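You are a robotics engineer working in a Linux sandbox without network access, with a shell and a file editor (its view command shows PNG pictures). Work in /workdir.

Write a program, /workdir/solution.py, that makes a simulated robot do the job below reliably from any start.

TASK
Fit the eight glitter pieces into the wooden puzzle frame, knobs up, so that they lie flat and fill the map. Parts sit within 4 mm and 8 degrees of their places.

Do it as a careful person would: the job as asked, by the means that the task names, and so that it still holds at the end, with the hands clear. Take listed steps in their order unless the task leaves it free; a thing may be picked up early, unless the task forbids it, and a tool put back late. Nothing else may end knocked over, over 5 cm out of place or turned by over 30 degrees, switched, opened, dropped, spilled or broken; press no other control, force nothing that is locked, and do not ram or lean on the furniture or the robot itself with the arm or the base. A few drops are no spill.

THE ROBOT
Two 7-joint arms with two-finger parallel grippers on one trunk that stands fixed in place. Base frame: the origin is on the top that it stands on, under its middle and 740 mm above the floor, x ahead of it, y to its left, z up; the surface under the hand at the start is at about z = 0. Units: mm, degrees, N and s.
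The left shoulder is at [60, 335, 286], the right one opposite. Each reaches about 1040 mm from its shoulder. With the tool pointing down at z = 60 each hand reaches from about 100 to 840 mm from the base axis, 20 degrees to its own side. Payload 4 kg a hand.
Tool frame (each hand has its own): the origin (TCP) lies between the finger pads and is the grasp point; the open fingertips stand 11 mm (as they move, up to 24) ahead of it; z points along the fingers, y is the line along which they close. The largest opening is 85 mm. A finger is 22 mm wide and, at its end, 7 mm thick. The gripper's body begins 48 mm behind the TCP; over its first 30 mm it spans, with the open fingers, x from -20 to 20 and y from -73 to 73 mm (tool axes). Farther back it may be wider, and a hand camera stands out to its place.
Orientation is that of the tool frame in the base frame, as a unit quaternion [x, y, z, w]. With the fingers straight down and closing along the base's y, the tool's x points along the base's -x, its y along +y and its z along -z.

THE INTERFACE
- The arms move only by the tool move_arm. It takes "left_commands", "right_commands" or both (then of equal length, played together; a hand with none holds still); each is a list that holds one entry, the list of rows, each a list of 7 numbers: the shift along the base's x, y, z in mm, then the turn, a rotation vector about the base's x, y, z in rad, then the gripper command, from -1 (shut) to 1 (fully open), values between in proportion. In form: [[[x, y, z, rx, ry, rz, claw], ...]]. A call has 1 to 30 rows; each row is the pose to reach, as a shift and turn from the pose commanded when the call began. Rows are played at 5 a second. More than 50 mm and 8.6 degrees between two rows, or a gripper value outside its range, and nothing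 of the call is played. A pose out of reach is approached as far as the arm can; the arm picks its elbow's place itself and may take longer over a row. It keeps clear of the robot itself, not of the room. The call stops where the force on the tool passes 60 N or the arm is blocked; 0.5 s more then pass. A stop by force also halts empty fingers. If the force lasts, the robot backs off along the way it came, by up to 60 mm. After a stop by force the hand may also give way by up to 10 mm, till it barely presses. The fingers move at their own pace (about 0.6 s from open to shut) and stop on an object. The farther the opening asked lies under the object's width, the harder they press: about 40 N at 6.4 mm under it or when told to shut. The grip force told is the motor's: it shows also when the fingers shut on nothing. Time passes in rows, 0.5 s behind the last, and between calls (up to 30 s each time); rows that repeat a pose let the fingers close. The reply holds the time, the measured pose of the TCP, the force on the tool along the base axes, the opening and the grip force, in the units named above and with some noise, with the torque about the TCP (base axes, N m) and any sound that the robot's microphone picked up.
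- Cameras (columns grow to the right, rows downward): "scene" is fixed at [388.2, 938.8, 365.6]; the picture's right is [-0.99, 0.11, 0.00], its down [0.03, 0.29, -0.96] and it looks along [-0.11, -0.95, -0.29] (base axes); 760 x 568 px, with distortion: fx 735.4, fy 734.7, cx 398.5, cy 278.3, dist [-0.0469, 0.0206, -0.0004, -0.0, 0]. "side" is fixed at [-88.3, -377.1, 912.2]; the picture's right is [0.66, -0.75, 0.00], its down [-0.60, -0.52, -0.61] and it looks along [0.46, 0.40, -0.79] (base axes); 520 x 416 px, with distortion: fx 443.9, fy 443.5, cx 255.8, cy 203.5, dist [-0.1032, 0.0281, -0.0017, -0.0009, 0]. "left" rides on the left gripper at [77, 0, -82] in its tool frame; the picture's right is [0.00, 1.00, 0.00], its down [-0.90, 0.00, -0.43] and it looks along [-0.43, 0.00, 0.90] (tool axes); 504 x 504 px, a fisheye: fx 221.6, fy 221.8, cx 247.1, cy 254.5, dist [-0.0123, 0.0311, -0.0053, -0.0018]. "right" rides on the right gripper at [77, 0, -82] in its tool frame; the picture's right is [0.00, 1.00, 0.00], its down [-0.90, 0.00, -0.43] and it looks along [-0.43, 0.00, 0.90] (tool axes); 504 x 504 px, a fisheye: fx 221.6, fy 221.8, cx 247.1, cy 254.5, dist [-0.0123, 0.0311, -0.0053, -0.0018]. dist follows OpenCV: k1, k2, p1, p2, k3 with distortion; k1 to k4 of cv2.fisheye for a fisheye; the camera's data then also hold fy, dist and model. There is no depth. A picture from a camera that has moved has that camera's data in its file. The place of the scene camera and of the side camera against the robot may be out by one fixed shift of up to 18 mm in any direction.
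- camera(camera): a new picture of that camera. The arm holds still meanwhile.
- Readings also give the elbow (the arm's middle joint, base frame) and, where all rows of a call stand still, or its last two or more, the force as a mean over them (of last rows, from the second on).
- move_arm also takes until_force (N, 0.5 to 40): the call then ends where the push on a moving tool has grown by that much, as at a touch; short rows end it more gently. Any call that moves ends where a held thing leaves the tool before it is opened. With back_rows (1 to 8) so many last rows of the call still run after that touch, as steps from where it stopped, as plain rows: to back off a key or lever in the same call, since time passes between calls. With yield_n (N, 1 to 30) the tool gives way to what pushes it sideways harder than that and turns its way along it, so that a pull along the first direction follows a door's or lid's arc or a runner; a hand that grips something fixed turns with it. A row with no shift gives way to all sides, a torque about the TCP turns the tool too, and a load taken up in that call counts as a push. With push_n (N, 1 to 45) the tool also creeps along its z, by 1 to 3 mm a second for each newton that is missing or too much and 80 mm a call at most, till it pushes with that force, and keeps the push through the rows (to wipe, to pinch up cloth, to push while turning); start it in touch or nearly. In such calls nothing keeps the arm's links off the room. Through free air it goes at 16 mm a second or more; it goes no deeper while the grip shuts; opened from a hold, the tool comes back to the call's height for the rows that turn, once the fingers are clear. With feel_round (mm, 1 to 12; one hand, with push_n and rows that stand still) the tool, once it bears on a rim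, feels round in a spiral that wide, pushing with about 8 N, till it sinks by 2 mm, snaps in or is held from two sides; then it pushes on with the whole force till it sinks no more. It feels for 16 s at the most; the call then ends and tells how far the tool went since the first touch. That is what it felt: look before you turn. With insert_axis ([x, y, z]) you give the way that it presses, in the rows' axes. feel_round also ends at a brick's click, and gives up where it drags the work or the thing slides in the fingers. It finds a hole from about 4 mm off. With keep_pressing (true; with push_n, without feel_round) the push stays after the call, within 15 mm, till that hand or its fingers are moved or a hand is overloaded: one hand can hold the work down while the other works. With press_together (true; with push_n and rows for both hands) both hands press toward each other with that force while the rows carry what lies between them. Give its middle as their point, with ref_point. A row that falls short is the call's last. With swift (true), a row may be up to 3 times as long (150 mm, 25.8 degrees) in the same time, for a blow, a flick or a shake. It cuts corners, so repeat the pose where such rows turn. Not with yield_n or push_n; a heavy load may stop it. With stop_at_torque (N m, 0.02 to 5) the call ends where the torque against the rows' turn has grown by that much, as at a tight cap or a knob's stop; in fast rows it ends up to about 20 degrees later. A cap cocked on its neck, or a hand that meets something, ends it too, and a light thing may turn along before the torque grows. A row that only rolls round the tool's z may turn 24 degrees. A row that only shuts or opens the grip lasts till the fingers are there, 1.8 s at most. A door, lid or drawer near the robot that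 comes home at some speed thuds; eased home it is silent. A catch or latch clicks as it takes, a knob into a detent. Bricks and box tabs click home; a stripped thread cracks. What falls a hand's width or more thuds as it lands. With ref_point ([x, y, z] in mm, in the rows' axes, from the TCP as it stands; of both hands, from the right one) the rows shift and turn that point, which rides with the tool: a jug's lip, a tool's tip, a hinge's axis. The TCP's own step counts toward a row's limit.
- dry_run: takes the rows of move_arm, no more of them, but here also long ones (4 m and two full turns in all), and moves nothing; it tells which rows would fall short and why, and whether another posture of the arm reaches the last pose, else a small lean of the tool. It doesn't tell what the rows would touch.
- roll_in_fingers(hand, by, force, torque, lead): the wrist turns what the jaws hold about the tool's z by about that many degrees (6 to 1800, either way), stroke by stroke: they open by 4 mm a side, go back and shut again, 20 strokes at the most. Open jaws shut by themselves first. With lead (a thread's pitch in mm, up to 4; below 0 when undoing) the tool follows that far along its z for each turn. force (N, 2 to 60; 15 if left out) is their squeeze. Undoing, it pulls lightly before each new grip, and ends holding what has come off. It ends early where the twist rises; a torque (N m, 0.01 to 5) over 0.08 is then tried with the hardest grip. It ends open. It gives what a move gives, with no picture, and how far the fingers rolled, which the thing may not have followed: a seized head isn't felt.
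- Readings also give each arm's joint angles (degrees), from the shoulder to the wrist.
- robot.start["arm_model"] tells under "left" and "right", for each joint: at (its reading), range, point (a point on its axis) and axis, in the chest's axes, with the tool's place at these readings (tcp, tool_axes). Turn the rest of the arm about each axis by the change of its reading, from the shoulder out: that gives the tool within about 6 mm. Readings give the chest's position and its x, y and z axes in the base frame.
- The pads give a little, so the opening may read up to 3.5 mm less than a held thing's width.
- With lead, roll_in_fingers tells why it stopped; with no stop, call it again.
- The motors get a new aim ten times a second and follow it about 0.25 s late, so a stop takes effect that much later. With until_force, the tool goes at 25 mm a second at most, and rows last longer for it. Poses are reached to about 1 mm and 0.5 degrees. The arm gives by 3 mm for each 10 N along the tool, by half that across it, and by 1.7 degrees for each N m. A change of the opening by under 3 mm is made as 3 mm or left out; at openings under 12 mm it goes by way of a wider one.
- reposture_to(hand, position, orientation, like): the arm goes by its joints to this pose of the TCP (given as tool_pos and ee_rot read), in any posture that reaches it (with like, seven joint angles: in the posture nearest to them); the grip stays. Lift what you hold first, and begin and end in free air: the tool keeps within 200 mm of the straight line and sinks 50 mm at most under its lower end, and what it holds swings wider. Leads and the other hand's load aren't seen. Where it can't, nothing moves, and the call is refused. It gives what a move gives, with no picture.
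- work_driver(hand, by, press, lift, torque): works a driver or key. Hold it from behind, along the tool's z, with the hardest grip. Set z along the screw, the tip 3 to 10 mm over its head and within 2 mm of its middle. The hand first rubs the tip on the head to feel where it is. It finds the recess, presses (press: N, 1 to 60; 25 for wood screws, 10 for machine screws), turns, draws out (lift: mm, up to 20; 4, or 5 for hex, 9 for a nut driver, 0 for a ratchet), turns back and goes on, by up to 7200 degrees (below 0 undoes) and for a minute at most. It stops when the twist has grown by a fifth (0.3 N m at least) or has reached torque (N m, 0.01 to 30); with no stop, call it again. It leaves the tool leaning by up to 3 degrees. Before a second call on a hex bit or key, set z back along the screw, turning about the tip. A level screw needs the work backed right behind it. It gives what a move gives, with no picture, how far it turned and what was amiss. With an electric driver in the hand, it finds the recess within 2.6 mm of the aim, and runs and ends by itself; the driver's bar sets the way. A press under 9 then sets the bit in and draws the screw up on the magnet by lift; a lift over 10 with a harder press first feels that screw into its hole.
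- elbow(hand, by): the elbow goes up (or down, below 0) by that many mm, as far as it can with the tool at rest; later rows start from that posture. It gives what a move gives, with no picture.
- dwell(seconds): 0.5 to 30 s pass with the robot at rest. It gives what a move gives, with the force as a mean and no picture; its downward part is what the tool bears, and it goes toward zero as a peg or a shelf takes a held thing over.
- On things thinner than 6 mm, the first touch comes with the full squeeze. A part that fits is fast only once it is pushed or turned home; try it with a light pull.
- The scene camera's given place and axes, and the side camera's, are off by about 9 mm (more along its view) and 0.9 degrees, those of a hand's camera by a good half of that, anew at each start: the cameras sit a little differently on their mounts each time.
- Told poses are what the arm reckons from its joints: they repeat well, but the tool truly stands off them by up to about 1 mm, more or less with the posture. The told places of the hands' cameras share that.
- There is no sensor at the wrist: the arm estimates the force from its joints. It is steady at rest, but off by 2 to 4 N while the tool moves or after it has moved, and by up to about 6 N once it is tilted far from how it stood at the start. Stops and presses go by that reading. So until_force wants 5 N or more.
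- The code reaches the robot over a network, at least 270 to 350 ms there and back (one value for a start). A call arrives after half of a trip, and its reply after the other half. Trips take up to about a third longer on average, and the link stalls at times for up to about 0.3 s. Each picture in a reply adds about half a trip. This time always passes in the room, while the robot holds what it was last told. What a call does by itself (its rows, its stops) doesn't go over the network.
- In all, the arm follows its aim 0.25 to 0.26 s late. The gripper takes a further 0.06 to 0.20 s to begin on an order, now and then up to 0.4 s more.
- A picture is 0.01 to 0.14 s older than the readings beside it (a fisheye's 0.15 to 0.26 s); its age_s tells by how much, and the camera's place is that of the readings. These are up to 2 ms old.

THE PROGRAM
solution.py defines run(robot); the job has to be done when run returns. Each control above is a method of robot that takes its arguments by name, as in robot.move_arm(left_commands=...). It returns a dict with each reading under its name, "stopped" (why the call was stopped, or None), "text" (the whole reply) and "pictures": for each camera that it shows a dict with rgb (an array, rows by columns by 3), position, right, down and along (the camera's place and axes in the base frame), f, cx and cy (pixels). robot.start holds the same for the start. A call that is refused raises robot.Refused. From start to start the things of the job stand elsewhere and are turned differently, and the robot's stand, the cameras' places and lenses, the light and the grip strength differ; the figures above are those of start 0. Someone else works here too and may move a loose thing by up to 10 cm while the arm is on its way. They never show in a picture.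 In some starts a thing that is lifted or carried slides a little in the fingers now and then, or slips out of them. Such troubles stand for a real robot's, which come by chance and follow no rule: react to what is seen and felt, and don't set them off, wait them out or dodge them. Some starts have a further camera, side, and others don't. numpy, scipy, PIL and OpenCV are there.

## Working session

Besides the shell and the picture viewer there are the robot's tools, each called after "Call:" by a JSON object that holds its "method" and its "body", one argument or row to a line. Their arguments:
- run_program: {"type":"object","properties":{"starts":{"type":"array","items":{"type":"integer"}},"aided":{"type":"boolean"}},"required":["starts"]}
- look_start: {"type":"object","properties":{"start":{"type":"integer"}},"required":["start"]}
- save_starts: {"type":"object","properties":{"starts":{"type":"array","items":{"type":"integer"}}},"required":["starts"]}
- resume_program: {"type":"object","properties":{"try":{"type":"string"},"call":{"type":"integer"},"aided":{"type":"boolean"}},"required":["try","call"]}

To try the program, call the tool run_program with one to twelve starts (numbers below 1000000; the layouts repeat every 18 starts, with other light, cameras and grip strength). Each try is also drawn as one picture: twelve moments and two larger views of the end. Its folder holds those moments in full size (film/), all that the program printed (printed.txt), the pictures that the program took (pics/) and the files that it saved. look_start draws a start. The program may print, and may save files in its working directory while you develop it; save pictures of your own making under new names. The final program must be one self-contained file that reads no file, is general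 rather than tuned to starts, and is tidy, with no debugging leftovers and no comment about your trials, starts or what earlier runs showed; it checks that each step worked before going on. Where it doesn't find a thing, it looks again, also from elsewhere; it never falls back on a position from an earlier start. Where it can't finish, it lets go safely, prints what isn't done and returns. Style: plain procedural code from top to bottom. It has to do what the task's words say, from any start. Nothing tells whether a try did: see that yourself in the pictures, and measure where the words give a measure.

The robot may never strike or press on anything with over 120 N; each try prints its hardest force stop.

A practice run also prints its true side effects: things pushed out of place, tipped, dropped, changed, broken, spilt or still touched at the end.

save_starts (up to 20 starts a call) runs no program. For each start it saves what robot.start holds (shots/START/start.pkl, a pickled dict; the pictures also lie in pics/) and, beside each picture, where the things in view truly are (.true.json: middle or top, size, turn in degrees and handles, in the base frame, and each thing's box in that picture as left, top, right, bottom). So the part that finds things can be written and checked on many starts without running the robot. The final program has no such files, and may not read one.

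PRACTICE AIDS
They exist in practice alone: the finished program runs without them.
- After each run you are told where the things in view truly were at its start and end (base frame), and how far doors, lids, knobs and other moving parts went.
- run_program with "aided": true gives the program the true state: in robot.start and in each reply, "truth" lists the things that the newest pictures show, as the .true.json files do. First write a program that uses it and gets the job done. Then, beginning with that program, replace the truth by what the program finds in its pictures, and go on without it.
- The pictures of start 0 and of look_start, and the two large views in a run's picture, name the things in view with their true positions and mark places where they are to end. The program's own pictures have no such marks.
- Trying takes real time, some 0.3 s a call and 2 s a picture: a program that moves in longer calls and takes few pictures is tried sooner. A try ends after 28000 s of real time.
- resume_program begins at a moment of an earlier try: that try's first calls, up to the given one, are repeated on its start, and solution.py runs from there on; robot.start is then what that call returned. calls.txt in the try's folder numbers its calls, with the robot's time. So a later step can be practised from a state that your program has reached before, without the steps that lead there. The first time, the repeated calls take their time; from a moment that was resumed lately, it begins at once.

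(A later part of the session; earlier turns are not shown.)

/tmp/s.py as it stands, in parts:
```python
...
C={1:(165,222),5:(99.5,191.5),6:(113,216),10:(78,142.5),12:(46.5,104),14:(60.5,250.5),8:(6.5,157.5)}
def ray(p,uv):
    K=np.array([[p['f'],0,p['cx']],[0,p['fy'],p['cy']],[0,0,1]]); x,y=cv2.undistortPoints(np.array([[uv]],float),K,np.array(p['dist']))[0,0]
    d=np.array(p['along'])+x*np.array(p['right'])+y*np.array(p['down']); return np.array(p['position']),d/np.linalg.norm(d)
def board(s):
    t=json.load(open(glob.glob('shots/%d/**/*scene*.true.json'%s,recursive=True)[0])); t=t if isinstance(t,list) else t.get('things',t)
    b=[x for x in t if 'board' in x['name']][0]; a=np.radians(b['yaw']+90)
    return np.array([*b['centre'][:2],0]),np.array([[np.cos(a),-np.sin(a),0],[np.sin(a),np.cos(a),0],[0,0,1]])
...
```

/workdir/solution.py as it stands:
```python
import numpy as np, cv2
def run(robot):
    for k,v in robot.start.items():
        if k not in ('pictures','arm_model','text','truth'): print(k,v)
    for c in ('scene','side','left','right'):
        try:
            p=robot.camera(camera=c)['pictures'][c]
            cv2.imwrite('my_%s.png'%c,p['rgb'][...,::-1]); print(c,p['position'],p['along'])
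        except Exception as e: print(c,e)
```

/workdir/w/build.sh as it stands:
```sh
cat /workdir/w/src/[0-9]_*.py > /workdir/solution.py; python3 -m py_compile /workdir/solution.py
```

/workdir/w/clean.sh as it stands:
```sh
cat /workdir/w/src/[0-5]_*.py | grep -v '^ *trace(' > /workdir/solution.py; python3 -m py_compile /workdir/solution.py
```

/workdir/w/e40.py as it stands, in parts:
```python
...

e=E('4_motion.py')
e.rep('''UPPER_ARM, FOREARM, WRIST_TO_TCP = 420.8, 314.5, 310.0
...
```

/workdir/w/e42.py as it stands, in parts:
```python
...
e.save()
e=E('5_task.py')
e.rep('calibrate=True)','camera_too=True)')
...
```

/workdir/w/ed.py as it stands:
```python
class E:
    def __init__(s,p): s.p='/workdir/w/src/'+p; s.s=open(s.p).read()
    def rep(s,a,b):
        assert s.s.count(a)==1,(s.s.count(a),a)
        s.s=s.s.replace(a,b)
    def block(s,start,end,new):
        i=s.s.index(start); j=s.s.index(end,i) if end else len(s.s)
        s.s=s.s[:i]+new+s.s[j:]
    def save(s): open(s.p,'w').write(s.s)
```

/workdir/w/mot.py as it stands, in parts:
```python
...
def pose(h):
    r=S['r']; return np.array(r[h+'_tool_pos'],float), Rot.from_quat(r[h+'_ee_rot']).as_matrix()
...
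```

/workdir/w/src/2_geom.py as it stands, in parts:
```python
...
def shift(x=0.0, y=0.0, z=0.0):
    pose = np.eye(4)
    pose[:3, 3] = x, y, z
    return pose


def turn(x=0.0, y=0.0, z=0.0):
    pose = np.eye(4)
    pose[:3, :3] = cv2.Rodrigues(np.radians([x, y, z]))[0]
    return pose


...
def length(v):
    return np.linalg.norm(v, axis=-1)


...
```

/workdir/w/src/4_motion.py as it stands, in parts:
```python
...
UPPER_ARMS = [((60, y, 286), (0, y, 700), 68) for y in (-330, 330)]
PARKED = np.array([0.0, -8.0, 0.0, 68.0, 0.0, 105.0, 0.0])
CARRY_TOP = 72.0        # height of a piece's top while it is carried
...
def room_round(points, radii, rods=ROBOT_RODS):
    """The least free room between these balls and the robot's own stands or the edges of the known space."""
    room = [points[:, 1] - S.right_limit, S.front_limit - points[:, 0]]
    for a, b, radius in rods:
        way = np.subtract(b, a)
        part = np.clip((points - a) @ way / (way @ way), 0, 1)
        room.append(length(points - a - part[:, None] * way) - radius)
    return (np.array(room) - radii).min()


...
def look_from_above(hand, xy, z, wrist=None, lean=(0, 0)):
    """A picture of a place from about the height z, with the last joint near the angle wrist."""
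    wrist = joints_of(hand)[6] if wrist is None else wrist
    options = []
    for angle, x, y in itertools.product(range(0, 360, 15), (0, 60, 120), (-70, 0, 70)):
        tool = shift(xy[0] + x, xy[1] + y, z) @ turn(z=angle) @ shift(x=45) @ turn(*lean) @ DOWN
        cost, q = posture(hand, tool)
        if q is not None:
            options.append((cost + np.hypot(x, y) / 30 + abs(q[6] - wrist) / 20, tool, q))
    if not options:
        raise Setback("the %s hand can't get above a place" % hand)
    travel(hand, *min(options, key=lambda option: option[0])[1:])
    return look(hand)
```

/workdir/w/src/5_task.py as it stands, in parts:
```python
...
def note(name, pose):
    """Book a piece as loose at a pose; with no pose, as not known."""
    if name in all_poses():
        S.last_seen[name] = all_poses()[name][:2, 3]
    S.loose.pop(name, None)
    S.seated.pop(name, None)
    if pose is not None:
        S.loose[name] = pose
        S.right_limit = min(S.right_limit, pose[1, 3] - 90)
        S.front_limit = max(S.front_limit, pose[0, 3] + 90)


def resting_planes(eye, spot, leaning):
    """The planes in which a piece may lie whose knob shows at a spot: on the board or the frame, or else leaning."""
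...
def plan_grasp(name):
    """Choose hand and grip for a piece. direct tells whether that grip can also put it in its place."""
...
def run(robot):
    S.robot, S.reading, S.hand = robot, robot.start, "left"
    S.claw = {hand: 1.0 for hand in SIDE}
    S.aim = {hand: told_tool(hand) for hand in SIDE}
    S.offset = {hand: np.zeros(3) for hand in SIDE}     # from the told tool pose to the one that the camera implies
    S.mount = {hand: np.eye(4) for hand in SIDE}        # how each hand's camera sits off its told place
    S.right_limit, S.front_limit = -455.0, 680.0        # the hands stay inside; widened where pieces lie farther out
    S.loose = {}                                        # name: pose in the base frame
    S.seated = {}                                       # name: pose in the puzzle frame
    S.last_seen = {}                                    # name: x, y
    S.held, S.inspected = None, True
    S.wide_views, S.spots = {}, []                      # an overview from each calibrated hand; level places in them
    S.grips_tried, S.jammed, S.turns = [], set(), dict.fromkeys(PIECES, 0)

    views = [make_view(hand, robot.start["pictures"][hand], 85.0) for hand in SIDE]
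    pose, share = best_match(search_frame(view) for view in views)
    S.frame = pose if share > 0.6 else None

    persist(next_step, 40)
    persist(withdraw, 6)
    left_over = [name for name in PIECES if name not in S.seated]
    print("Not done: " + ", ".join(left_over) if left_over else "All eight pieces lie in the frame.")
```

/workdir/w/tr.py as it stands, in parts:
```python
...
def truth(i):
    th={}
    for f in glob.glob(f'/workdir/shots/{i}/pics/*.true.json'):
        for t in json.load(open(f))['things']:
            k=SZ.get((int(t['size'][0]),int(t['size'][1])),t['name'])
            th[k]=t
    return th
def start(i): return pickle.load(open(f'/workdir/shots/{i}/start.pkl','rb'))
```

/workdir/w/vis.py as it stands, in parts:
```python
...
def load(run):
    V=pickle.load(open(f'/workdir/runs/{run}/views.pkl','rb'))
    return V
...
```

```bash
cd /workdir; cat >> /tmp/s.py <<'EOF'
print('--- by thickness')
Bt={1:(166.5,236.5),5:(100.5,205.5),6:(114.5,231.5),10:(78.5,157),12:(51.5,143),14:(68,283.5),8:(13,185.5)}
for T in (16,18,20):
  print('T',T)
  for s,uv in C.items():
    p=pickle.load(open('shots/%d/start.pkl'%s,'rb'))['pictures']['scene']; o,d=ray(p,uv); _,e=ray(p,Bt[s])
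    r=T/(d[2]/np.hypot(*d[:2])-e[2]/np.hypot(*e[:2])); X=o+d*r/np.hypot(*d[:2]); c,M=board(s)
    t=json.load(open(glob.glob('shots/%d/**/*scene*.true.json'%s,recursive=True)[0])); t=t if isinstance(t,list) else t.get('things',t)
    top=max((x['centre'] for x in t if 'piece' in x['name']),key=lambda c:c[1])
    print('  ',s,X,'rel board',M.T@(X-c),'leftmost piece',top)
p=json.load(open('runs/013_start40/pics/208_scene.json')); o,d=ray(p,(139,259))
for z in (330,345,360): print(40,o+d*(z-o[2])/d[2])
EOF
python3 /tmp/s.py | sed -n '/thickness/,$p'
```

```text
--- by thickness
T 16
   1 [544. 483. 349.] rel board [154. 541. 349.] leftmost piece [499.0, 365.0, 19.0]
   5 [546. 423. 365.] rel board [186. 528. 365.] leftmost piece [420.0, 309.0, 20.0]
   6 [555. 592. 354.] rel board [145. 545. 354.] leftmost piece [252.0, 430.0, 21.0]
   10 [532. 489. 372.] rel board [119. 543. 372.] leftmost piece [316.0, 368.0, 19.0]
   12 [525. 565. 383.] rel board [152. 619. 383.] leftmost piece [302.0, 363.0, 19.0]
   14 [519. 510. 368.] rel board [ 78. 568. 368.] leftmost piece [406.0, 287.0, 21.0]
   8 [539. 619. 360.] rel board [114. 605. 360.] leftmost piece [408.0, 468.0, 17.0]
T 18
   1 [591. 397. 318.] rel board [201. 455. 318.] leftmost piece [499.0, 365.0, 19.0]
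   5 [601. 327. 343.] rel board [238. 430. 343.] leftmost piece [420.0, 309.0, 20.0]
   6 [605. 512. 325.] rel board [199. 468. 325.] leftmost piece [252.0, 430.0, 21.0]
   10 [600. 397. 369.] rel board [187. 451. 369.] leftmost piece [316.0, 368.0, 19.0]
   12 [539. 526. 379.] rel board [165. 579. 379.] leftmost piece [302.0, 363.0, 19.0]
   14 [533. 475. 353.] rel board [ 95. 535. 353.] leftmost piece [406.0, 287.0, 21.0]
   8 [568. 574. 350.] rel board [145. 562. 350.] leftmost piece [408.0, 468.0, 17.0]
T 20
   1 [637. 312. 288.] rel board [247. 370. 288.] leftmost piece [499.0, 365.0, 19.0]
   5 [656. 231. 322.] rel board [290. 332. 322.] leftmost piece [420.0, 309.0, 20.0]
   6 [655. 433. 297.] rel board [253. 392. 297.] leftmost piece [252.0, 430.0, 21.0]
   10 [668. 306. 366.] rel board [255. 360. 366.] leftmost piece [316.0, 368.0, 19.0]
   12 [554. 487. 374.] rel board [179. 540. 374.] leftmost piece [302.0, 363.0, 19.0]
   14 [547. 440. 339.] rel board [112. 501. 339.] leftmost piece [406.0, 287.0, 21.0]
   8 [597. 530. 340.] rel board [175. 518. 340.] leftmost piece [408.0, 468.0, 17.0]
40 [510. 424. 330.]
40 [503. 456. 345.]
40 [497. 487. 360.]
```

```bash
cd /workdir/w; cat > e43.py <<'EOF'
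from ed import E
e=E('4_motion.py')
e.rep('''PARKED = np''','''SHELF_NEAR, SHELF_LOW = 430.0, 310.0    # a wall shelf hangs beyond this x and over this z, left of the pieces
PARKED = np''')
e.rep('''    """The least free room between these balls and the robot's own stands or the edges of the known space."""
    room = [points[:, 1] - S.right_limit, S.front_limit - points[:, 0]]
''','''    """The least free room between these balls and the robot's own stands, the walls or the shelf."""
    room = [points[:, 1] - S.right_limit, S.front_limit - points[:, 0],
            length(np.maximum([SHELF_NEAR, S.shelf_end, SHELF_LOW] - points, 0))]
''')
e.rep('itertools.product(range(0, 360, 15), (0, 60, 120), (-70, 0, 70)):','itertools.product(range(0, 360, 15), (-80, 0, 60, 120), (-140, -70, 0, 70)):')
e.save()
e=E('5_task.py')
e.rep('''        S.front_limit = max(S.front_limit, pose[0, 3] + 90)
''','''        S.front_limit = max(S.front_limit, pose[0, 3] + 90)
        if name not in S.last_seen:
            S.shelf_end = max(S.shelf_end, pose[1, 3] + 100)
''')
e.rep('''    S.loose = {}  ''','''    S.shelf_end = 400.0                                 # likewise, but only by where pieces are first seen
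    S.loose = {}  ''')
e.save()
EOF
python3 e43.py; sh build.sh; cat t5.py | head -40
```

```text
import lib,time,sys; globals().update(lib.load('012345')); from tr import *; from export import NAMES; import kin
np.set_printoptions(precision=1,suppress=True,linewidth=200)
for i in range(18):
    s=start(i); th=truth(i); S.reading=s; S.right_limit,S.front_limit=-455.,680.; S.loose,S.inside,S.held,S.inspected_by,S.failed_grips={}, {}, None,None,[]
    if i==0:
        for h in SIDE:
            T=shift(400,100,60)@turn(z=50)@turn(5,10)@DOWN; q=inverse(h,T,20); p,R,_,_=kin.fk(s['arm_model'][h],q); print(q,untwist(between(T,forward(h,q)[0])),p,Rotation.from_matrix(R.T@T[:3,:3]).as_rotvec(degrees=True), forward(h,PARKED)[0][:3,3])
    t=th['puzzle frame']; S.frame=shift(*t['centre'][:2],29)@turn(z=t['yaw'])
    for k in range(8):
        t=th[k]; O=OUTLINE[NAMES[k]]; note(NAMES[k],shift(*t['centre'][:2],t['centre'][2]-4.5)@turn(z=t['yaw'])@shift(*-(O.max(0)+O.min(0))/2))
    o='';t0=time.time()
    for n in PIECES:
        try: h,g,d,a=plan_grasp(n); o+=' %s%s%-3.0f'%(h[0],'D' if d else 's',tilt(g)*np.sign(g[2,0]+1e-9))
        except Setback as e: o+=' XXXXX'
    print(i,o,'%.1f'%(time.time()-t0))
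```

```bash
cd /workdir/w; cat > t44.py <<'EOF'
import time,sys,runpy; from tr import *; from export import NAMES
G={}; exec(open('/workdir/w/_c.py').read(),G); globals().update(G)
np.set_printoptions(precision=1,suppress=True,linewidth=200)
tilt=lambda p:np.degrees(np.arccos(min(1,abs(p[2,2]))))
for i in range(18):
    s=start(i); th=truth(i); S.reading=s; S.right_limit,S.front_limit,S.shelf_end=-455.,680.,400.; S.loose,S.seated,S.held,S.last_seen,S.grips_tried,S.hand={}, {}, None,{},[],'left'
    t=th['puzzle frame']; S.frame=shift(*t['centre'][:2],29)@turn(z=t['yaw'])
    for k in range(8):
        t=th[k]; O=OUTLINE[NAMES[k]]; note(NAMES[k],shift(*t['centre'][:2],t['centre'][2]-4.5)@turn(z=t['yaw'])@shift(*-(O.max(0)+O.min(0))/2))
    o=''
    def pl(n):
        try: h,g,d=plan_grasp(n); return ' %s%s%-3.0f'%(h[0],'D' if d else 's',tilt(g)*np.sign(g[2,0]+1e-9))
        except Setback as e: return ' XXXXX'
    for n in PIECES: o+=pl(n)
    P=S.loose['gulf']; o+=' | gulf %s end %.0f moved:'%(P[:2,3],S.shelf_end)
    for d in ((0,50),(0,100),(70,70),(100,0)):
        note('gulf',shift(*d)@P); S.grips_tried=[]; o+=pl('gulf')
    print(i,o)
EOF
cat src/[0-5]_*.py | grep -v '^ *trace(' > _c.py; python3 t44.py
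```

```text
0  rD0   rD0   lD0   lD0   ls8   lD0   lD0   lD0   | gulf [459.7 401.4] end 501 moved: ls-8  ls32  ls24  lD0  
1  rD0   rD0   lD0   lD0   lD0   rD0   rs8   lD0   | gulf [502.2 357.5] end 458 moved: ls-8  ls32  ls24  lD0  
2  rD0   rD0   ls16  lD0   lD0   lD0   rs8   lD0   | gulf [342.8 284.5] end 400 moved: lD0   lD0   ls-8  lD0  
3  rD0   rD0   ls16  lD0   rs0   rD0   rs8   lD0   | gulf [440.5 284.2] end 400 moved: lD0   ls-16 ls-8  lD0  
4  rD0   rD0   lD0   lD0   rD0   lD0   ls32  lD0   | gulf [460.4 328.4] end 428 moved: ls-8  ls32  ls24  lD0  
5  lD0   rD0   lD0   lD0   rD0   rD0   rs8   lD0   | gulf [416.3 316.3] end 416 moved: ls-8  ls32  ls24  lD0  
6  rD0   rD0   lD0   lD0   ls8   lD0   lD0   lD0   | gulf [498.7 385.3] end 524 moved: lD0   ls-8  lD0   lD0  
7  rD0   rD0   lD0   lD0   ls8   rD0   ls0   ls0   | gulf [398.4 527.4] end 627 moved: lD0   ls24  ls24  lD0  
8  rD0   rD0   lD0   lD0   rs8   lD0   lD0   lD0   | gulf [399.9 468.7] end 569 moved: ls8   ls24  ls24  lD0  
9  rD0   rD0   ls16  lD0   rs8   lD0   rD0   lD0   | gulf [372.2 362.4] end 462 moved: lD0   ls-8  ls24  lD0  
10  lD0   rD0   lD0   lD0   lD0   rD0   lD0   lD0   | gulf [468.  234.9] end 474 moved: lD0   lD0   lD0   lD0  
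11  rD0   rD0   lD0   lD0   rD0   rD0   lD0   lD0   | gulf [458.6 415. ] end 515 moved: ls-8  ls32  ls24  lD0  
12  rD0   rD0   lD0   lD0   ls8   lD0   rD0   lD0   | gulf [433.9 227.1] end 462 moved: lD0   lD0   lD0   lD0  
13  rD0   rD0   lD0   lD0   rD0   rD0   lD0   lD0   | gulf [513.4 294.3] end 406 moved: lD0   ls32  ls-8  lD0  
14  rD0   rD0   ls16  lD0   lD0   rD0   ls-8  lD0   | gulf [406.7 295.1] end 400 moved: lD0   ls-16 ls24  lD0  
15  rD0   rD0   lD0   lD0   rD0   lD0   rD0   rD0   | gulf [476.  377.4] end 477 moved: ls-8  ls32  ls24  lD0  
16  rD0   rD0   lD0   lD0   lD0   rD0   rs8   lD0   | gulf [476.5 128.7] end 400 moved: lD0   lD0   lD0   lD0  
17  rD0   rD0   lD0   lD0   rD0   rD0   ls16  lD0   | gulf [456.7 365.7] end 466 moved: ls-8  ls32  ls24  lD0  
```

```bash
cd /workdir/w; sh clean.sh; python3 unused.py; awk 'length>120{print FILENAME": "FNR": "length}' ../solution.py; grep -c "trace\|pickle\|open(" ../solution.py; cp ../solution.py clean_v5.py
```

```text
unused top ['run']
[] []
0
```

Call:
{"method": "run_program", "body": {
  "starts": [41,42,43,44,45,46,47,48,49,50,51,52]
}}

```text
start 41: the program ran to its end; ended at 850 s after 396 calls; force stops 0; side effects: none; picture: runs/014_start41/film.png
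truly, at the start (base frame, mm): puzzle frame middle [253.0, -137.0, 17.0], turned -180.0 degrees; puzzle piece middle [244.0, -461.0, 21.0], turned -30.0 degrees; puzzle piece middle [469.0, 73.0, 21.0], turned -58.0 degrees; puzzle piece middle [244.0, 241.0, 21.0], turned 0.0 degrees; puzzle piece middle [465.0, -243.0, 21.0], turned -103.0 degrees; puzzle piece middle [194.0, -354.0, 18.0], turned 42.0 degrees; puzzle piece middle [420.0, 309.0, 20.0], turned 177.0 degrees; puzzle piece middle [222.0, 99.0, 21.0], turned -3.0 degrees; puzzle piece middle [527.0, -457.0, 21.0], turned -143.0 degrees; work board middle [378.0, -111.0, 4.0], turned -88.0 degrees
truly, at the end (base frame, mm): puzzle frame middle [253.0, -137.0, 17.0], turned -180.0 degrees; puzzle piece middle [346.0, -172.0, 35.0], turned 180.0 degrees; puzzle piece middle [348.0, -120.0, 35.0], turned -180.0 degrees; puzzle piece middle [296.0, -166.0, 34.0], turned -180.0 degrees; puzzle piece middle [295.0, -107.0, 34.0], turned -179.0 degrees; puzzle piece middle [241.0, -169.0, 33.0], turned -180.0 degrees; puzzle piece middle [244.0, -102.0, 33.0], turned 180.0 degrees; puzzle piece middle [172.0, -174.0, 33.0], turned -179.0 degrees; puzzle piece middle [183.0, -100.0, 33.0], turned -180.0 degrees
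All eight pieces lie in the frame.

start 42: the program ran to its end; ended at 738 s after 375 calls; force stops 0; side effects: none; picture: runs/014_start42/film.png
truly, at the start (base frame, mm): puzzle frame middle [281.0, 48.0, 19.0], turned 24.0 degrees; puzzle piece middle [292.0, -245.0, 21.0], turned 17.0 degrees; puzzle piece middle [502.0, 276.0, 21.0], turned 171.0 degrees; puzzle piece middle [252.0, 431.0, 21.0], turned -10.0 degrees; puzzle piece middle [463.0, -181.0, 21.0], turned 5.0 degrees; puzzle piece middle [162.0, -179.0, 17.0], turned 139.0 degrees; puzzle piece middle [492.0, 390.0, 21.0], turned 25.0 degrees; puzzle piece middle [204.0, 291.0, 19.0], turned -37.0 degrees; puzzle piece middle [406.0, -353.0, 21.0], turned 45.0 degrees; work board middle [382.0, 56.0, 4.0], turned -93.0 degrees
truly, at the end (base frame, mm): puzzle frame middle [281.0, 48.0, 19.0], turned 24.0 degrees; puzzle piece middle [182.0, 43.0, 35.0], turned 24.0 degrees; puzzle piece middle [201.0, -6.0, 35.0], turned 24.0 degrees; puzzle piece middle [230.0, 56.0, 35.0], turned 24.0 degrees; puzzle piece middle [255.0, 3.0, 35.0], turned 24.0 degrees; puzzle piece middle [279.0, 81.0, 35.0], turned 25.0 degrees; puzzle piece middle [303.0, 19.0, 35.0], turned 24.0 degrees; puzzle piece middle [340.0, 115.0, 35.0], turned 25.0 degrees; puzzle piece middle [360.0, 42.0, 35.0], turned 24.0 degrees
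Setback: the right arm stopped: stopped in row 5 (right hand): the held thing left the tool; the commanded pose is now the measured one
Setback: the lakes piece is not where it was
All eight pieces lie in the frame.

start 43: the program ran to its end; ended at 1023 s after 459 calls; force stops 0; side effects: none; picture: runs/014_start43/film.png
truly, at the start (base frame, mm): puzzle frame middle [214.0, 113.0, 16.0], turned -79.0 degrees; puzzle piece middle [62.0, -153.0, 13.0], turned -98.0 degrees; puzzle piece middle [461.0, 357.0, 21.0], turned 167.0 degrees; puzzle piece middle [242.0, 478.0, 21.0], turned -64.0 degrees; puzzle piece middle [487.0, 183.0, 21.0], turned -77.0 degrees; puzzle piece middle [314.0, -144.0, 21.0], turned -74.0 degrees; puzzle piece middle [396.0, 520.0, 21.0], turned 125.0 degrees; puzzle piece middle [209.0, 360.0, 19.0], turned -65.0 degrees; puzzle piece middle [417.0, -267.0, 21.0], turned -40.0 degrees; work board middle [397.0, 142.0, 4.0], turned -89.0 degrees
truly, at the end (base frame, mm): puzzle frame middle [214.0, 113.0, 16.0], turned -79.0 degrees; puzzle piece middle [230.0, 211.0, 33.0], turned -78.0 degrees; puzzle piece middle [177.0, 203.0, 31.0], turned -79.0 degrees; puzzle piece middle [233.0, 160.0, 33.0], turned -79.0 degrees; puzzle piece middle [176.0, 148.0, 31.0], turned -79.0 degrees; puzzle piece middle [246.0, 107.0, 34.0], turned -79.0 degrees; puzzle piece middle [180.0, 97.0, 31.0], turned -79.0 degrees; puzzle piece middle [265.0, 41.0, 35.0], turned -79.0 degrees; puzzle piece middle [190.0, 37.0, 31.0], turned -79.0 degrees
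Setback: the left arm stopped: stopped in row 5 (left hand): the held thing left the tool; the commanded pose is now the measured one
Setback: the north-west piece slipped out of the fingers
All eight pieces lie in the frame.

start 44: the program ran to its end; ended at 803 s after 393 calls; force stops 0; side effects: none; picture: runs/014_start44/film.png
truly, at the start (base frame, mm): puzzle frame middle [310.0, 3.0, 17.0], turned -176.0 degrees; puzzle piece middle [212.0, -182.0, 18.0], turned 130.0 degrees; puzzle piece middle [551.0, 240.0, 21.0], turned 163.0 degrees; puzzle piece middle [276.0, 366.0, 21.0], turned 56.0 degrees; puzzle piece middle [538.0, -65.0, 21.0], turned 36.0 degrees; puzzle piece middle [320.0, -215.0, 21.0], turned -102.0 degrees; puzzle piece middle [408.0, 468.0, 17.0], turned -125.0 degrees; puzzle piece middle [270.0, 216.0, 21.0], turned 163.0 degrees; puzzle piece middle [450.0, -230.0, 21.0], turned 144.0 degrees; work board middle [404.0, 18.0, 4.0], turned -92.0 degrees
truly, at the end (base frame, mm): puzzle frame middle [310.0, 3.0, 17.0], turned -176.0 degrees; puzzle piece middle [404.0, -26.0, 35.0], turned -176.0 degrees; puzzle piece middle [403.0, 27.0, 35.0], turned -175.0 degrees; puzzle piece middle [355.0, -23.0, 34.0], turned -176.0 degrees; puzzle piece middle [350.0, 36.0, 34.0], turned -176.0 degrees; puzzle piece middle [301.0, -30.0, 34.0], turned -176.0 degrees; puzzle piece middle [299.0, 38.0, 34.0], turned -176.0 degrees; puzzle piece middle [231.0, -40.0, 33.0], turned -176.0 degrees; puzzle piece middle [238.0, 35.0, 33.0], turned -177.0 degrees
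Setback: the right arm stopped: stopped in row 4 (right hand): the held thing left the tool; the commanded pose is now the measured one
Setback: the lakes piece is not where it was
Setback: the right arm stopped: stopped in row 5 (right hand): the held thing left the tool; the commanded pose is now the measured one
All eight pieces lie in the frame.

start 45: the program ran to its end; ended at 922 s after 454 calls; force stops 0; side effects: none; picture: runs/014_start45/film.png
truly, at the start (base frame, mm): puzzle frame middle [335.0, -18.0, 19.0], turned -91.0 degrees; puzzle piece middle [317.0, -373.0, 21.0], turned -82.0 degrees; puzzle piece middle [517.0, 64.0, 21.0], turned 139.0 degrees; puzzle piece middle [268.0, 354.0, 21.0], turned -96.0 degrees; puzzle piece middle [505.0, -111.0, 21.0], turned 152.0 degrees; puzzle piece middle [206.0, -418.0, 21.0], turned 5.0 degrees; puzzle piece middle [380.0, 360.0, 21.0], turned -137.0 degrees; puzzle piece middle [262.0, 235.0, 21.0], turned 64.0 degrees; puzzle piece middle [451.0, -407.0, 21.0], turned 50.0 degrees; work board middle [378.0, -19.0, 4.0], turned -91.0 degrees
truly, at the end (base frame, mm): puzzle frame middle [335.0, -18.0, 19.0], turned -91.0 degrees; puzzle piece middle [372.0, 74.0, 35.0], turned -91.0 degrees; puzzle piece middle [319.0, 76.0, 35.0], turned -91.0 degrees; puzzle piece middle [364.0, 24.0, 35.0], turned -90.0 degrees; puzzle piece middle [306.0, 24.0, 35.0], turned -90.0 degrees; puzzle piece middle [366.0, -31.0, 35.0], turned -91.0 degrees; puzzle piece middle [300.0, -27.0, 35.0], turned -90.0 degrees; puzzle piece middle [371.0, -100.0, 35.0], turned -90.0 degrees; puzzle piece middle [297.0, -87.0, 35.0], turned -91.0 degrees
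Setback: the right arm stopped: stopped (right hand): the held thing left the tool; the commanded pose is now the measured one
Setback: the northern plains piece is not where it was
Setback: the right arm stopped: stopped (right hand): the held thing left the tool; the commanded pose is now the measured one
Setback: the right arm stopped: stopped in row 5 (right hand): the held thing left the tool; the commanded pose is now the measured one
All eight pieces lie in the frame.

start 46: the program ran to its end; ended at 669 s after 328 calls; force stops 0; side effects: none; picture: runs/014_start46/film.png
truly, at the start (base frame, mm): puzzle frame middle [266.0, -46.0, 17.0], turned -161.0 degrees; puzzle piece middle [340.0, -259.0, 21.0], turned -108.0 degrees; puzzle piece middle [502.0, 135.0, 21.0], turned 106.0 degrees; puzzle piece middle [316.0, 368.0, 19.0], turned 166.0 degrees; puzzle piece middle [448.0, -261.0, 21.0], turned -153.0 degrees; puzzle piece middle [230.0, -266.0, 19.0], turned 7.0 degrees; puzzle piece middle [464.0, 242.0, 21.0], turned -1.0 degrees; puzzle piece middle [324.0, 173.0, 21.0], turned -24.0 degrees; puzzle piece middle [485.0, -435.0, 21.0], turned 113.0 degrees; work board middle [413.0, -54.0, 4.0], turned -90.0 degrees
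truly, at the end (base frame, mm): puzzle frame middle [266.0, -46.0, 17.0], turned -161.0 degrees; puzzle piece middle [364.0, -51.0, 35.0], turned -161.0 degrees; puzzle piece middle [349.0, 0.0, 35.0], turned -161.0 degrees; puzzle piece middle [314.0, -60.0, 34.0], turned -161.0 degrees; puzzle piece middle [295.0, -5.0, 34.0], turned -161.0 degrees; puzzle piece middle [264.0, -80.0, 33.0], turned -161.0 degrees; puzzle piece middle [246.0, -16.0, 33.0], turned -161.0 degrees; puzzle piece middle [201.0, -107.0, 32.0], turned -161.0 degrees; puzzle piece middle [187.0, -34.0, 32.0], turned -162.0 degrees
All eight pieces lie in the frame.

start 47: the program ran to its end; ended at 671 s after 347 calls; force stops 0; side effects: none; picture: runs/014_start47/film.png
truly, at the start (base frame, mm): puzzle frame middle [345.0, 28.0, 19.0], turned -89.0 degrees; puzzle piece middle [317.0, -308.0, 21.0], turned -17.0 degrees; puzzle piece middle [492.0, 245.0, 21.0], turned 143.0 degrees; puzzle piece middle [305.0, 332.0, 21.0], turned 23.0 degrees; puzzle piece middle [525.0, -188.0, 21.0], turned -11.0 degrees; puzzle piece middle [245.0, -189.0, 21.0], turned -159.0 degrees; puzzle piece middle [460.0, 423.0, 21.0], turned -40.0 degrees; puzzle piece middle [184.0, 269.0, 18.0], turned 162.0 degrees; puzzle piece middle [424.0, -367.0, 21.0], turned 51.0 degrees; work board middle [388.0, 29.0, 4.0], turned -89.0 degrees
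truly, at the end (base frame, mm): puzzle frame middle [346.0, 28.0, 19.0], turned -89.0 degrees; puzzle piece middle [380.0, 121.0, 35.0], turned -89.0 degrees; puzzle piece middle [327.0, 122.0, 35.0], turned -89.0 degrees; puzzle piece middle [374.0, 72.0, 35.0], turned -89.0 degrees; puzzle piece middle [315.0, 69.0, 35.0], turned -90.0 degrees; puzzle piece middle [377.0, 17.0, 35.0], turned -89.0 degrees; puzzle piece middle [310.0, 19.0, 35.0], turned -89.0 degrees; puzzle piece middle [384.0, -52.0, 35.0], turned -89.0 degrees; puzzle piece middle [309.0, -42.0, 35.0], turned -89.0 degrees
All eight pieces lie in the frame.

start 48: the program ran to its end; ended at 664 s after 329 calls; force stops 0; side effects: none; picture: runs/014_start48/film.png
truly, at the start (base frame, mm): puzzle frame middle [341.0, -56.0, 19.0], turned -89.0 degrees; puzzle piece middle [341.0, -384.0, 21.0], turned 83.0 degrees; puzzle piece middle [523.0, 67.0, 21.0], turned 54.0 degrees; puzzle piece middle [302.0, 363.0, 19.0], turned 74.0 degrees; puzzle piece middle [524.0, -147.0, 21.0], turned 68.0 degrees; puzzle piece middle [168.0, -250.0, 13.0], turned 124.0 degrees; puzzle piece middle [442.0, 226.0, 21.0], turned -128.0 degrees; puzzle piece middle [236.0, 185.0, 21.0], turned 36.0 degrees; puzzle piece middle [526.0, -381.0, 21.0], turned -84.0 degrees; work board middle [384.0, -56.0, 4.0], turned -89.0 degrees
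truly, at the end (base frame, mm): puzzle frame middle [341.0, -56.0, 19.0], turned -89.0 degrees; puzzle piece middle [376.0, 37.0, 35.0], turned -89.0 degrees; puzzle piece middle [323.0, 38.0, 35.0], turned -89.0 degrees; puzzle piece middle [369.0, -13.0, 35.0], turned -89.0 degrees; puzzle piece middle [311.0, -15.0, 35.0], turned -89.0 degrees; puzzle piece middle [373.0, -67.0, 35.0], turned -89.0 degrees; puzzle piece middle [307.0, -65.0, 35.0], turned -89.0 degrees; puzzle piece middle [380.0, -136.0, 35.0], turned -89.0 degrees; puzzle piece middle [305.0, -127.0, 35.0], turned -89.0 degrees
Setback: the left arm finds no way to a pose
All eight pieces lie in the frame.

start 49: the program ran to its end; ended at 745 s after 371 calls; force stops 0; side effects: none; picture: runs/014_start49/film.png
truly, at the start (base frame, mm): puzzle frame middle [340.0, -46.0, 19.0], turned -90.0 degrees; puzzle piece middle [308.0, -260.0, 21.0], turned -134.0 degrees; puzzle piece middle [461.0, 163.0, 21.0], turned -128.0 degrees; puzzle piece middle [276.0, 311.0, 21.0], turned 26.0 degrees; puzzle piece middle [440.0, -271.0, 21.0], turned -165.0 degrees; puzzle piece middle [189.0, -317.0, 18.0], turned -146.0 degrees; puzzle piece middle [517.0, 287.0, 21.0], turned 176.0 degrees; puzzle piece middle [144.0, 152.0, 13.0], turned 64.0 degrees; puzzle piece middle [381.0, -431.0, 21.0], turned -95.0 degrees; work board middle [383.0, -46.0, 4.0], turned -90.0 degrees
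truly, at the end (base frame, mm): puzzle frame middle [340.0, -46.0, 19.0], turned -90.0 degrees; puzzle piece middle [377.0, 46.0, 35.0], turned -90.0 degrees; puzzle piece middle [324.0, 48.0, 35.0], turned -90.0 degrees; puzzle piece middle [369.0, -4.0, 35.0], turned -89.0 degrees; puzzle piece middle [311.0, -5.0, 35.0], turned -90.0 degrees; puzzle piece middle [372.0, -58.0, 35.0], turned -90.0 degrees; puzzle piece middle [305.0, -55.0, 35.0], turned -91.0 degrees; puzzle piece middle [378.0, -127.0, 35.0], turned -90.0 degrees; puzzle piece middle [304.0, -116.0, 35.0], turned -90.0 degrees
All eight pieces lie in the frame.

start 50: the program ran to its end; ended at 753 s after 365 calls; force stops 0; side effects: none; picture: runs/014_start50/film.png
truly, at the start (base frame, mm): puzzle frame middle [301.0, -69.0, 19.0], turned -93.0 degrees; puzzle piece middle [165.0, -330.0, 13.0], turned -164.0 degrees; puzzle piece middle [552.0, 164.0, 21.0], turned 43.0 degrees; puzzle piece middle [333.0, 172.0, 21.0], turned -136.0 degrees; puzzle piece middle [501.0, -271.0, 21.0], turned 97.0 degrees; puzzle piece middle [301.0, -395.0, 21.0], turned -69.0 degrees; puzzle piece middle [406.0, 287.0, 21.0], turned 145.0 degrees; puzzle piece middle [103.0, 138.0, 13.0], turned 149.0 degrees; puzzle piece middle [477.0, -394.0, 21.0], turned 43.0 degrees; work board middle [392.0, -49.0, 4.0], turned -95.0 degrees
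truly, at the end (base frame, mm): puzzle frame middle [301.0, -69.0, 19.0], turned -93.0 degrees; puzzle piece middle [341.0, 21.0, 35.0], turned -93.0 degrees; puzzle piece middle [289.0, 27.0, 35.0], turned -94.0 degrees; puzzle piece middle [332.0, -28.0, 35.0], turned -92.0 degrees; puzzle piece middle [274.0, -26.0, 35.0], turned -93.0 degrees; puzzle piece middle [332.0, -83.0, 35.0], turned -93.0 degrees; puzzle piece middle [265.0, -76.0, 35.0], turned -93.0 degrees; puzzle piece middle [333.0, -152.0, 35.0], turned -93.0 degrees; puzzle piece middle [260.0, -137.0, 35.0], turned -93.0 degrees
All eight pieces lie in the frame.

start 51: the program ran to its end; ended at 696 s after 354 calls; force stops 0; side effects: none; picture: runs/014_start51/film.png
truly, at the start (base frame, mm): puzzle frame middle [259.0, -20.0, 17.0], turned -16.0 degrees; puzzle piece middle [323.0, -361.0, 21.0], turned -109.0 degrees; puzzle piece middle [526.0, 121.0, 21.0], turned 131.0 degrees; puzzle piece middle [313.0, 272.0, 21.0], turned -24.0 degrees; puzzle piece middle [478.0, -3.0, 21.0], turned 175.0 degrees; puzzle piece middle [195.0, -277.0, 18.0], turned -5.0 degrees; puzzle piece middle [481.0, 371.0, 21.0], turned -172.0 degrees; puzzle piece middle [188.0, 260.0, 18.0], turned 12.0 degrees; puzzle piece middle [464.0, -342.0, 21.0], turned -42.0 degrees; work board middle [384.0, -11.0, 4.0], turned -89.0 degrees
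truly, at the end (base frame, mm): puzzle frame middle [259.0, -20.0, 17.0], turned -16.0 degrees; puzzle piece middle [180.0, 40.0, 33.0], turned -17.0 degrees; puzzle piece middle [163.0, -9.0, 32.0], turned -17.0 degrees; puzzle piece middle [225.0, 19.0, 33.0], turned -16.0 degrees; puzzle piece middle [210.0, -37.0, 33.0], turned -16.0 degrees; puzzle piece middle [278.0, 6.0, 34.0], turned -16.0 degrees; puzzle piece middle [257.0, -57.0, 34.0], turned -17.0 degrees; puzzle piece middle [346.0, -8.0, 35.0], turned -16.0 degrees; puzzle piece middle [315.0, -76.0, 35.0], turned -17.0 degrees
All eight pieces lie in the frame.

start 52: the program ran to its end; ended at 744 s after 365 calls; force stops 0; side effects: none; picture: runs/014_start52/film.png
truly, at the start (base frame, mm): puzzle frame middle [347.0, -128.0, 19.0], turned -91.0 degrees; puzzle piece middle [236.0, -503.0, 21.0], turned 35.0 degrees; puzzle piece middle [515.0, -56.0, 21.0], turned 15.0 degrees; puzzle piece middle [334.0, 118.0, 21.0], turned 180.0 degrees; puzzle piece middle [531.0, -300.0, 21.0], turned 40.0 degrees; puzzle piece middle [201.0, -325.0, 19.0], turned -112.0 degrees; puzzle piece middle [480.0, 136.0, 21.0], turned -56.0 degrees; puzzle piece middle [208.0, 165.0, 19.0], turned -91.0 degrees; puzzle piece middle [494.0, -505.0, 21.0], turned -165.0 degrees; work board middle [390.0, -129.0, 4.0], turned -91.0 degrees
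truly, at the end (base frame, mm): puzzle frame middle [347.0, -128.0, 19.0], turned -91.0 degrees; puzzle piece middle [385.0, -37.0, 35.0], turned -91.0 degrees; puzzle piece middle [333.0, -34.0, 35.0], turned -91.0 degrees; puzzle piece middle [377.0, -86.0, 35.0], turned -91.0 degrees; puzzle piece middle [319.0, -86.0, 35.0], turned -91.0 degrees; puzzle piece middle [378.0, -141.0, 35.0], turned -91.0 degrees; puzzle piece middle [312.0, -136.0, 35.0], turned -91.0 degrees; puzzle piece middle [383.0, -210.0, 35.0], turned -91.0 degrees; puzzle piece middle [309.0, -197.0, 35.0], turned -92.0 degrees
All eight pieces lie in the frame.
```

```bash
cd /workdir; ls runs/014_start43; cat > w/chk.py <<'EOF'
import numpy as np,sys
G={}; exec(open('/workdir/w/_c.py').read(),G)
ORDER=['north-west','south-west','northern plains','southern plains','lakes','gulf','north-east','south-east']
mid=np.array([G['HOME'][n]+(G['OUTLINE'][n].max(0)+G['OUTLINE'][n].min(0))/2 for n in ORDER])
for line in sys.stdin:
    v=np.array(line.split(),float); s,f,p=v[0],v[1:4],v[4:].reshape(8,4)
    loc=G['spin'](p[:,:2]-f[:2],-f[2]); off=np.linalg.norm(loc-mid,axis=1)
    A=np.c_[loc,np.ones(8)]; res=p[:,2]-A@np.linalg.lstsq(A,p[:,2],rcond=None)[0]
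    print('%d worst offset %.1f mm, turn %d deg, off the common plane %.1f mm, z %d-%d'%(s,off.max(),np.abs((p[:,3]-f[2]+180)%360-180).max(),np.abs(res).max(),p[:,2].min(),p[:,2].max()))
EOF
python3 w/chk.py <<'EOF'
41 253 -137 -180 346 -172 35 180 348 -120 35 -180 296 -166 34 -180 295 -107 34 -179 241 -169 33 -180 244 -102 33 180 172 -174 33 -179 183 -100 33 -180
42 281 48 24 182 43 35 24 201 -6 35 24 230 56 35 24 255 3 35 24 279 81 35 25 303 19 35 24 340 115 35 25 360 42 35 24
43 214 113 -79 230 211 33 -78 177 203 31 -79 233 160 33 -79 176 148 31 -79 246 107 34 -79 180 97 31 -79 265 41 35 -79 190 37 31 -79
44 310 3 -176 404 -26 35 -176 403 27 35 -175 355 -23 34 -176 350 36 34 -176 301 -30 34 -176 299 38 34 -176 231 -40 33 -176 238 35 33 -177
45 335 -18 -91 372 74 35 -91 319 76 35 -91 364 24 35 -90 306 24 35 -90 366 -31 35 -91 300 -27 35 -90 371 -100 35 -90 297 -87 35 -91
46 266 -46 -161 364 -51 35 -161 349 0 35 -161 314 -60 34 -161 295 -5 34 -161 264 -80 33 -161 246 -16 33 -161 201 -107 32 -161 187 -34 32 -162
47 346 28 -89 380 121 35 -89 327 122 35 -89 374 72 35 -89 315 69 35 -90 377 17 35 -89 310 19 35 -89 384 -52 35 -89 309 -42 35 -89
48 341 -56 -89 376 37 35 -89 323 38 35 -89 369 -13 35 -89 311 -15 35 -89 373 -67 35 -89 307 -65 35 -89 380 -136 35 -89 305 -127 35 -89
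49 340 -46 -90 377 46 35 -90 324 48 35 -90 369 -4 35 -89 311 -5 35 -90 372 -58 35 -90 305 -55 35 -91 378 -127 35 -90 304 -116 35 -90
50 301 -69 -93 341 21 35 -93 289 27 35 -94 332 -28 35 -92 274 -26 35 -93 332 -83 35 -93 265 -76 35 -93 333 -152 35 -93 260 -137 35 -93
51 259 -20 -16 180 40 33 -17 163 -9 32 -17 225 19 33 -16 210 -37 33 -16 278 6 34 -16 257 -57 34 -17 346 -8 35 -16 315 -76 35 -17
52 347 -128 -91 385 -37 35 -91 333 -34 35 -91 377 -86 35 -91 319 -86 35 -91 378 -141 35 -91 312 -136 35 -91 383 -210 35 -91 309 -197 35 -92
EOF
python3 - <<'EOF'
import cv2,glob,numpy as np
ims=[]
for s in range(41,53):
    fs=sorted(glob.glob('/workdir/runs/014_start%d/pics/*.png'%s),key=lambda f:int(f.split('/')[-1].split('_')[0]))
    i=cv2.imread(fs[-1])[20:360,52:452].copy(); cv2.putText(i,str(s),(5,25),0,0.8,(0,0,255),2); ims.append(i)
cv2.imwrite('/tmp/a.png',np.vstack([np.hstack(ims[k:k+4]) for k in (0,4,8)]))
EOF
```

```text
calls.txt
film
film.png
pics
printed.txt
solution.py
41 worst offset 1.1 mm, turn 1 deg, off the common plane 0.5 mm, z 33-35
42 worst offset 0.9 mm, turn 1 deg, off the common plane 0.0 mm, z 35-35
43 worst offset 2.0 mm, turn 1 deg, off the common plane 0.4 mm, z 31-35
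44 worst offset 1.5 mm, turn 1 deg, off the common plane 0.4 mm, z 33-35
45 worst offset 1.6 mm, turn 1 deg, off the common plane 0.0 mm, z 35-35
46 worst offset 2.5 mm, turn 1 deg, off the common plane 0.1 mm, z 32-35
47 worst offset 1.0 mm, turn 1 deg, off the common plane 0.0 mm, z 35-35
48 worst offset 1.6 mm, turn 0 deg, off the common plane 0.0 mm, z 35-35
49 worst offset 1.6 mm, turn 1 deg, off the common plane 0.0 mm, z 35-35
50 worst offset 0.9 mm, turn 1 deg, off the common plane 0.0 mm, z 35-35
51 worst offset 1.4 mm, turn 1 deg, off the common plane 0.5 mm, z 32-35
52 worst offset 2.0 mm, turn 1 deg, off the common plane 0.0 mm, z 35-35
```

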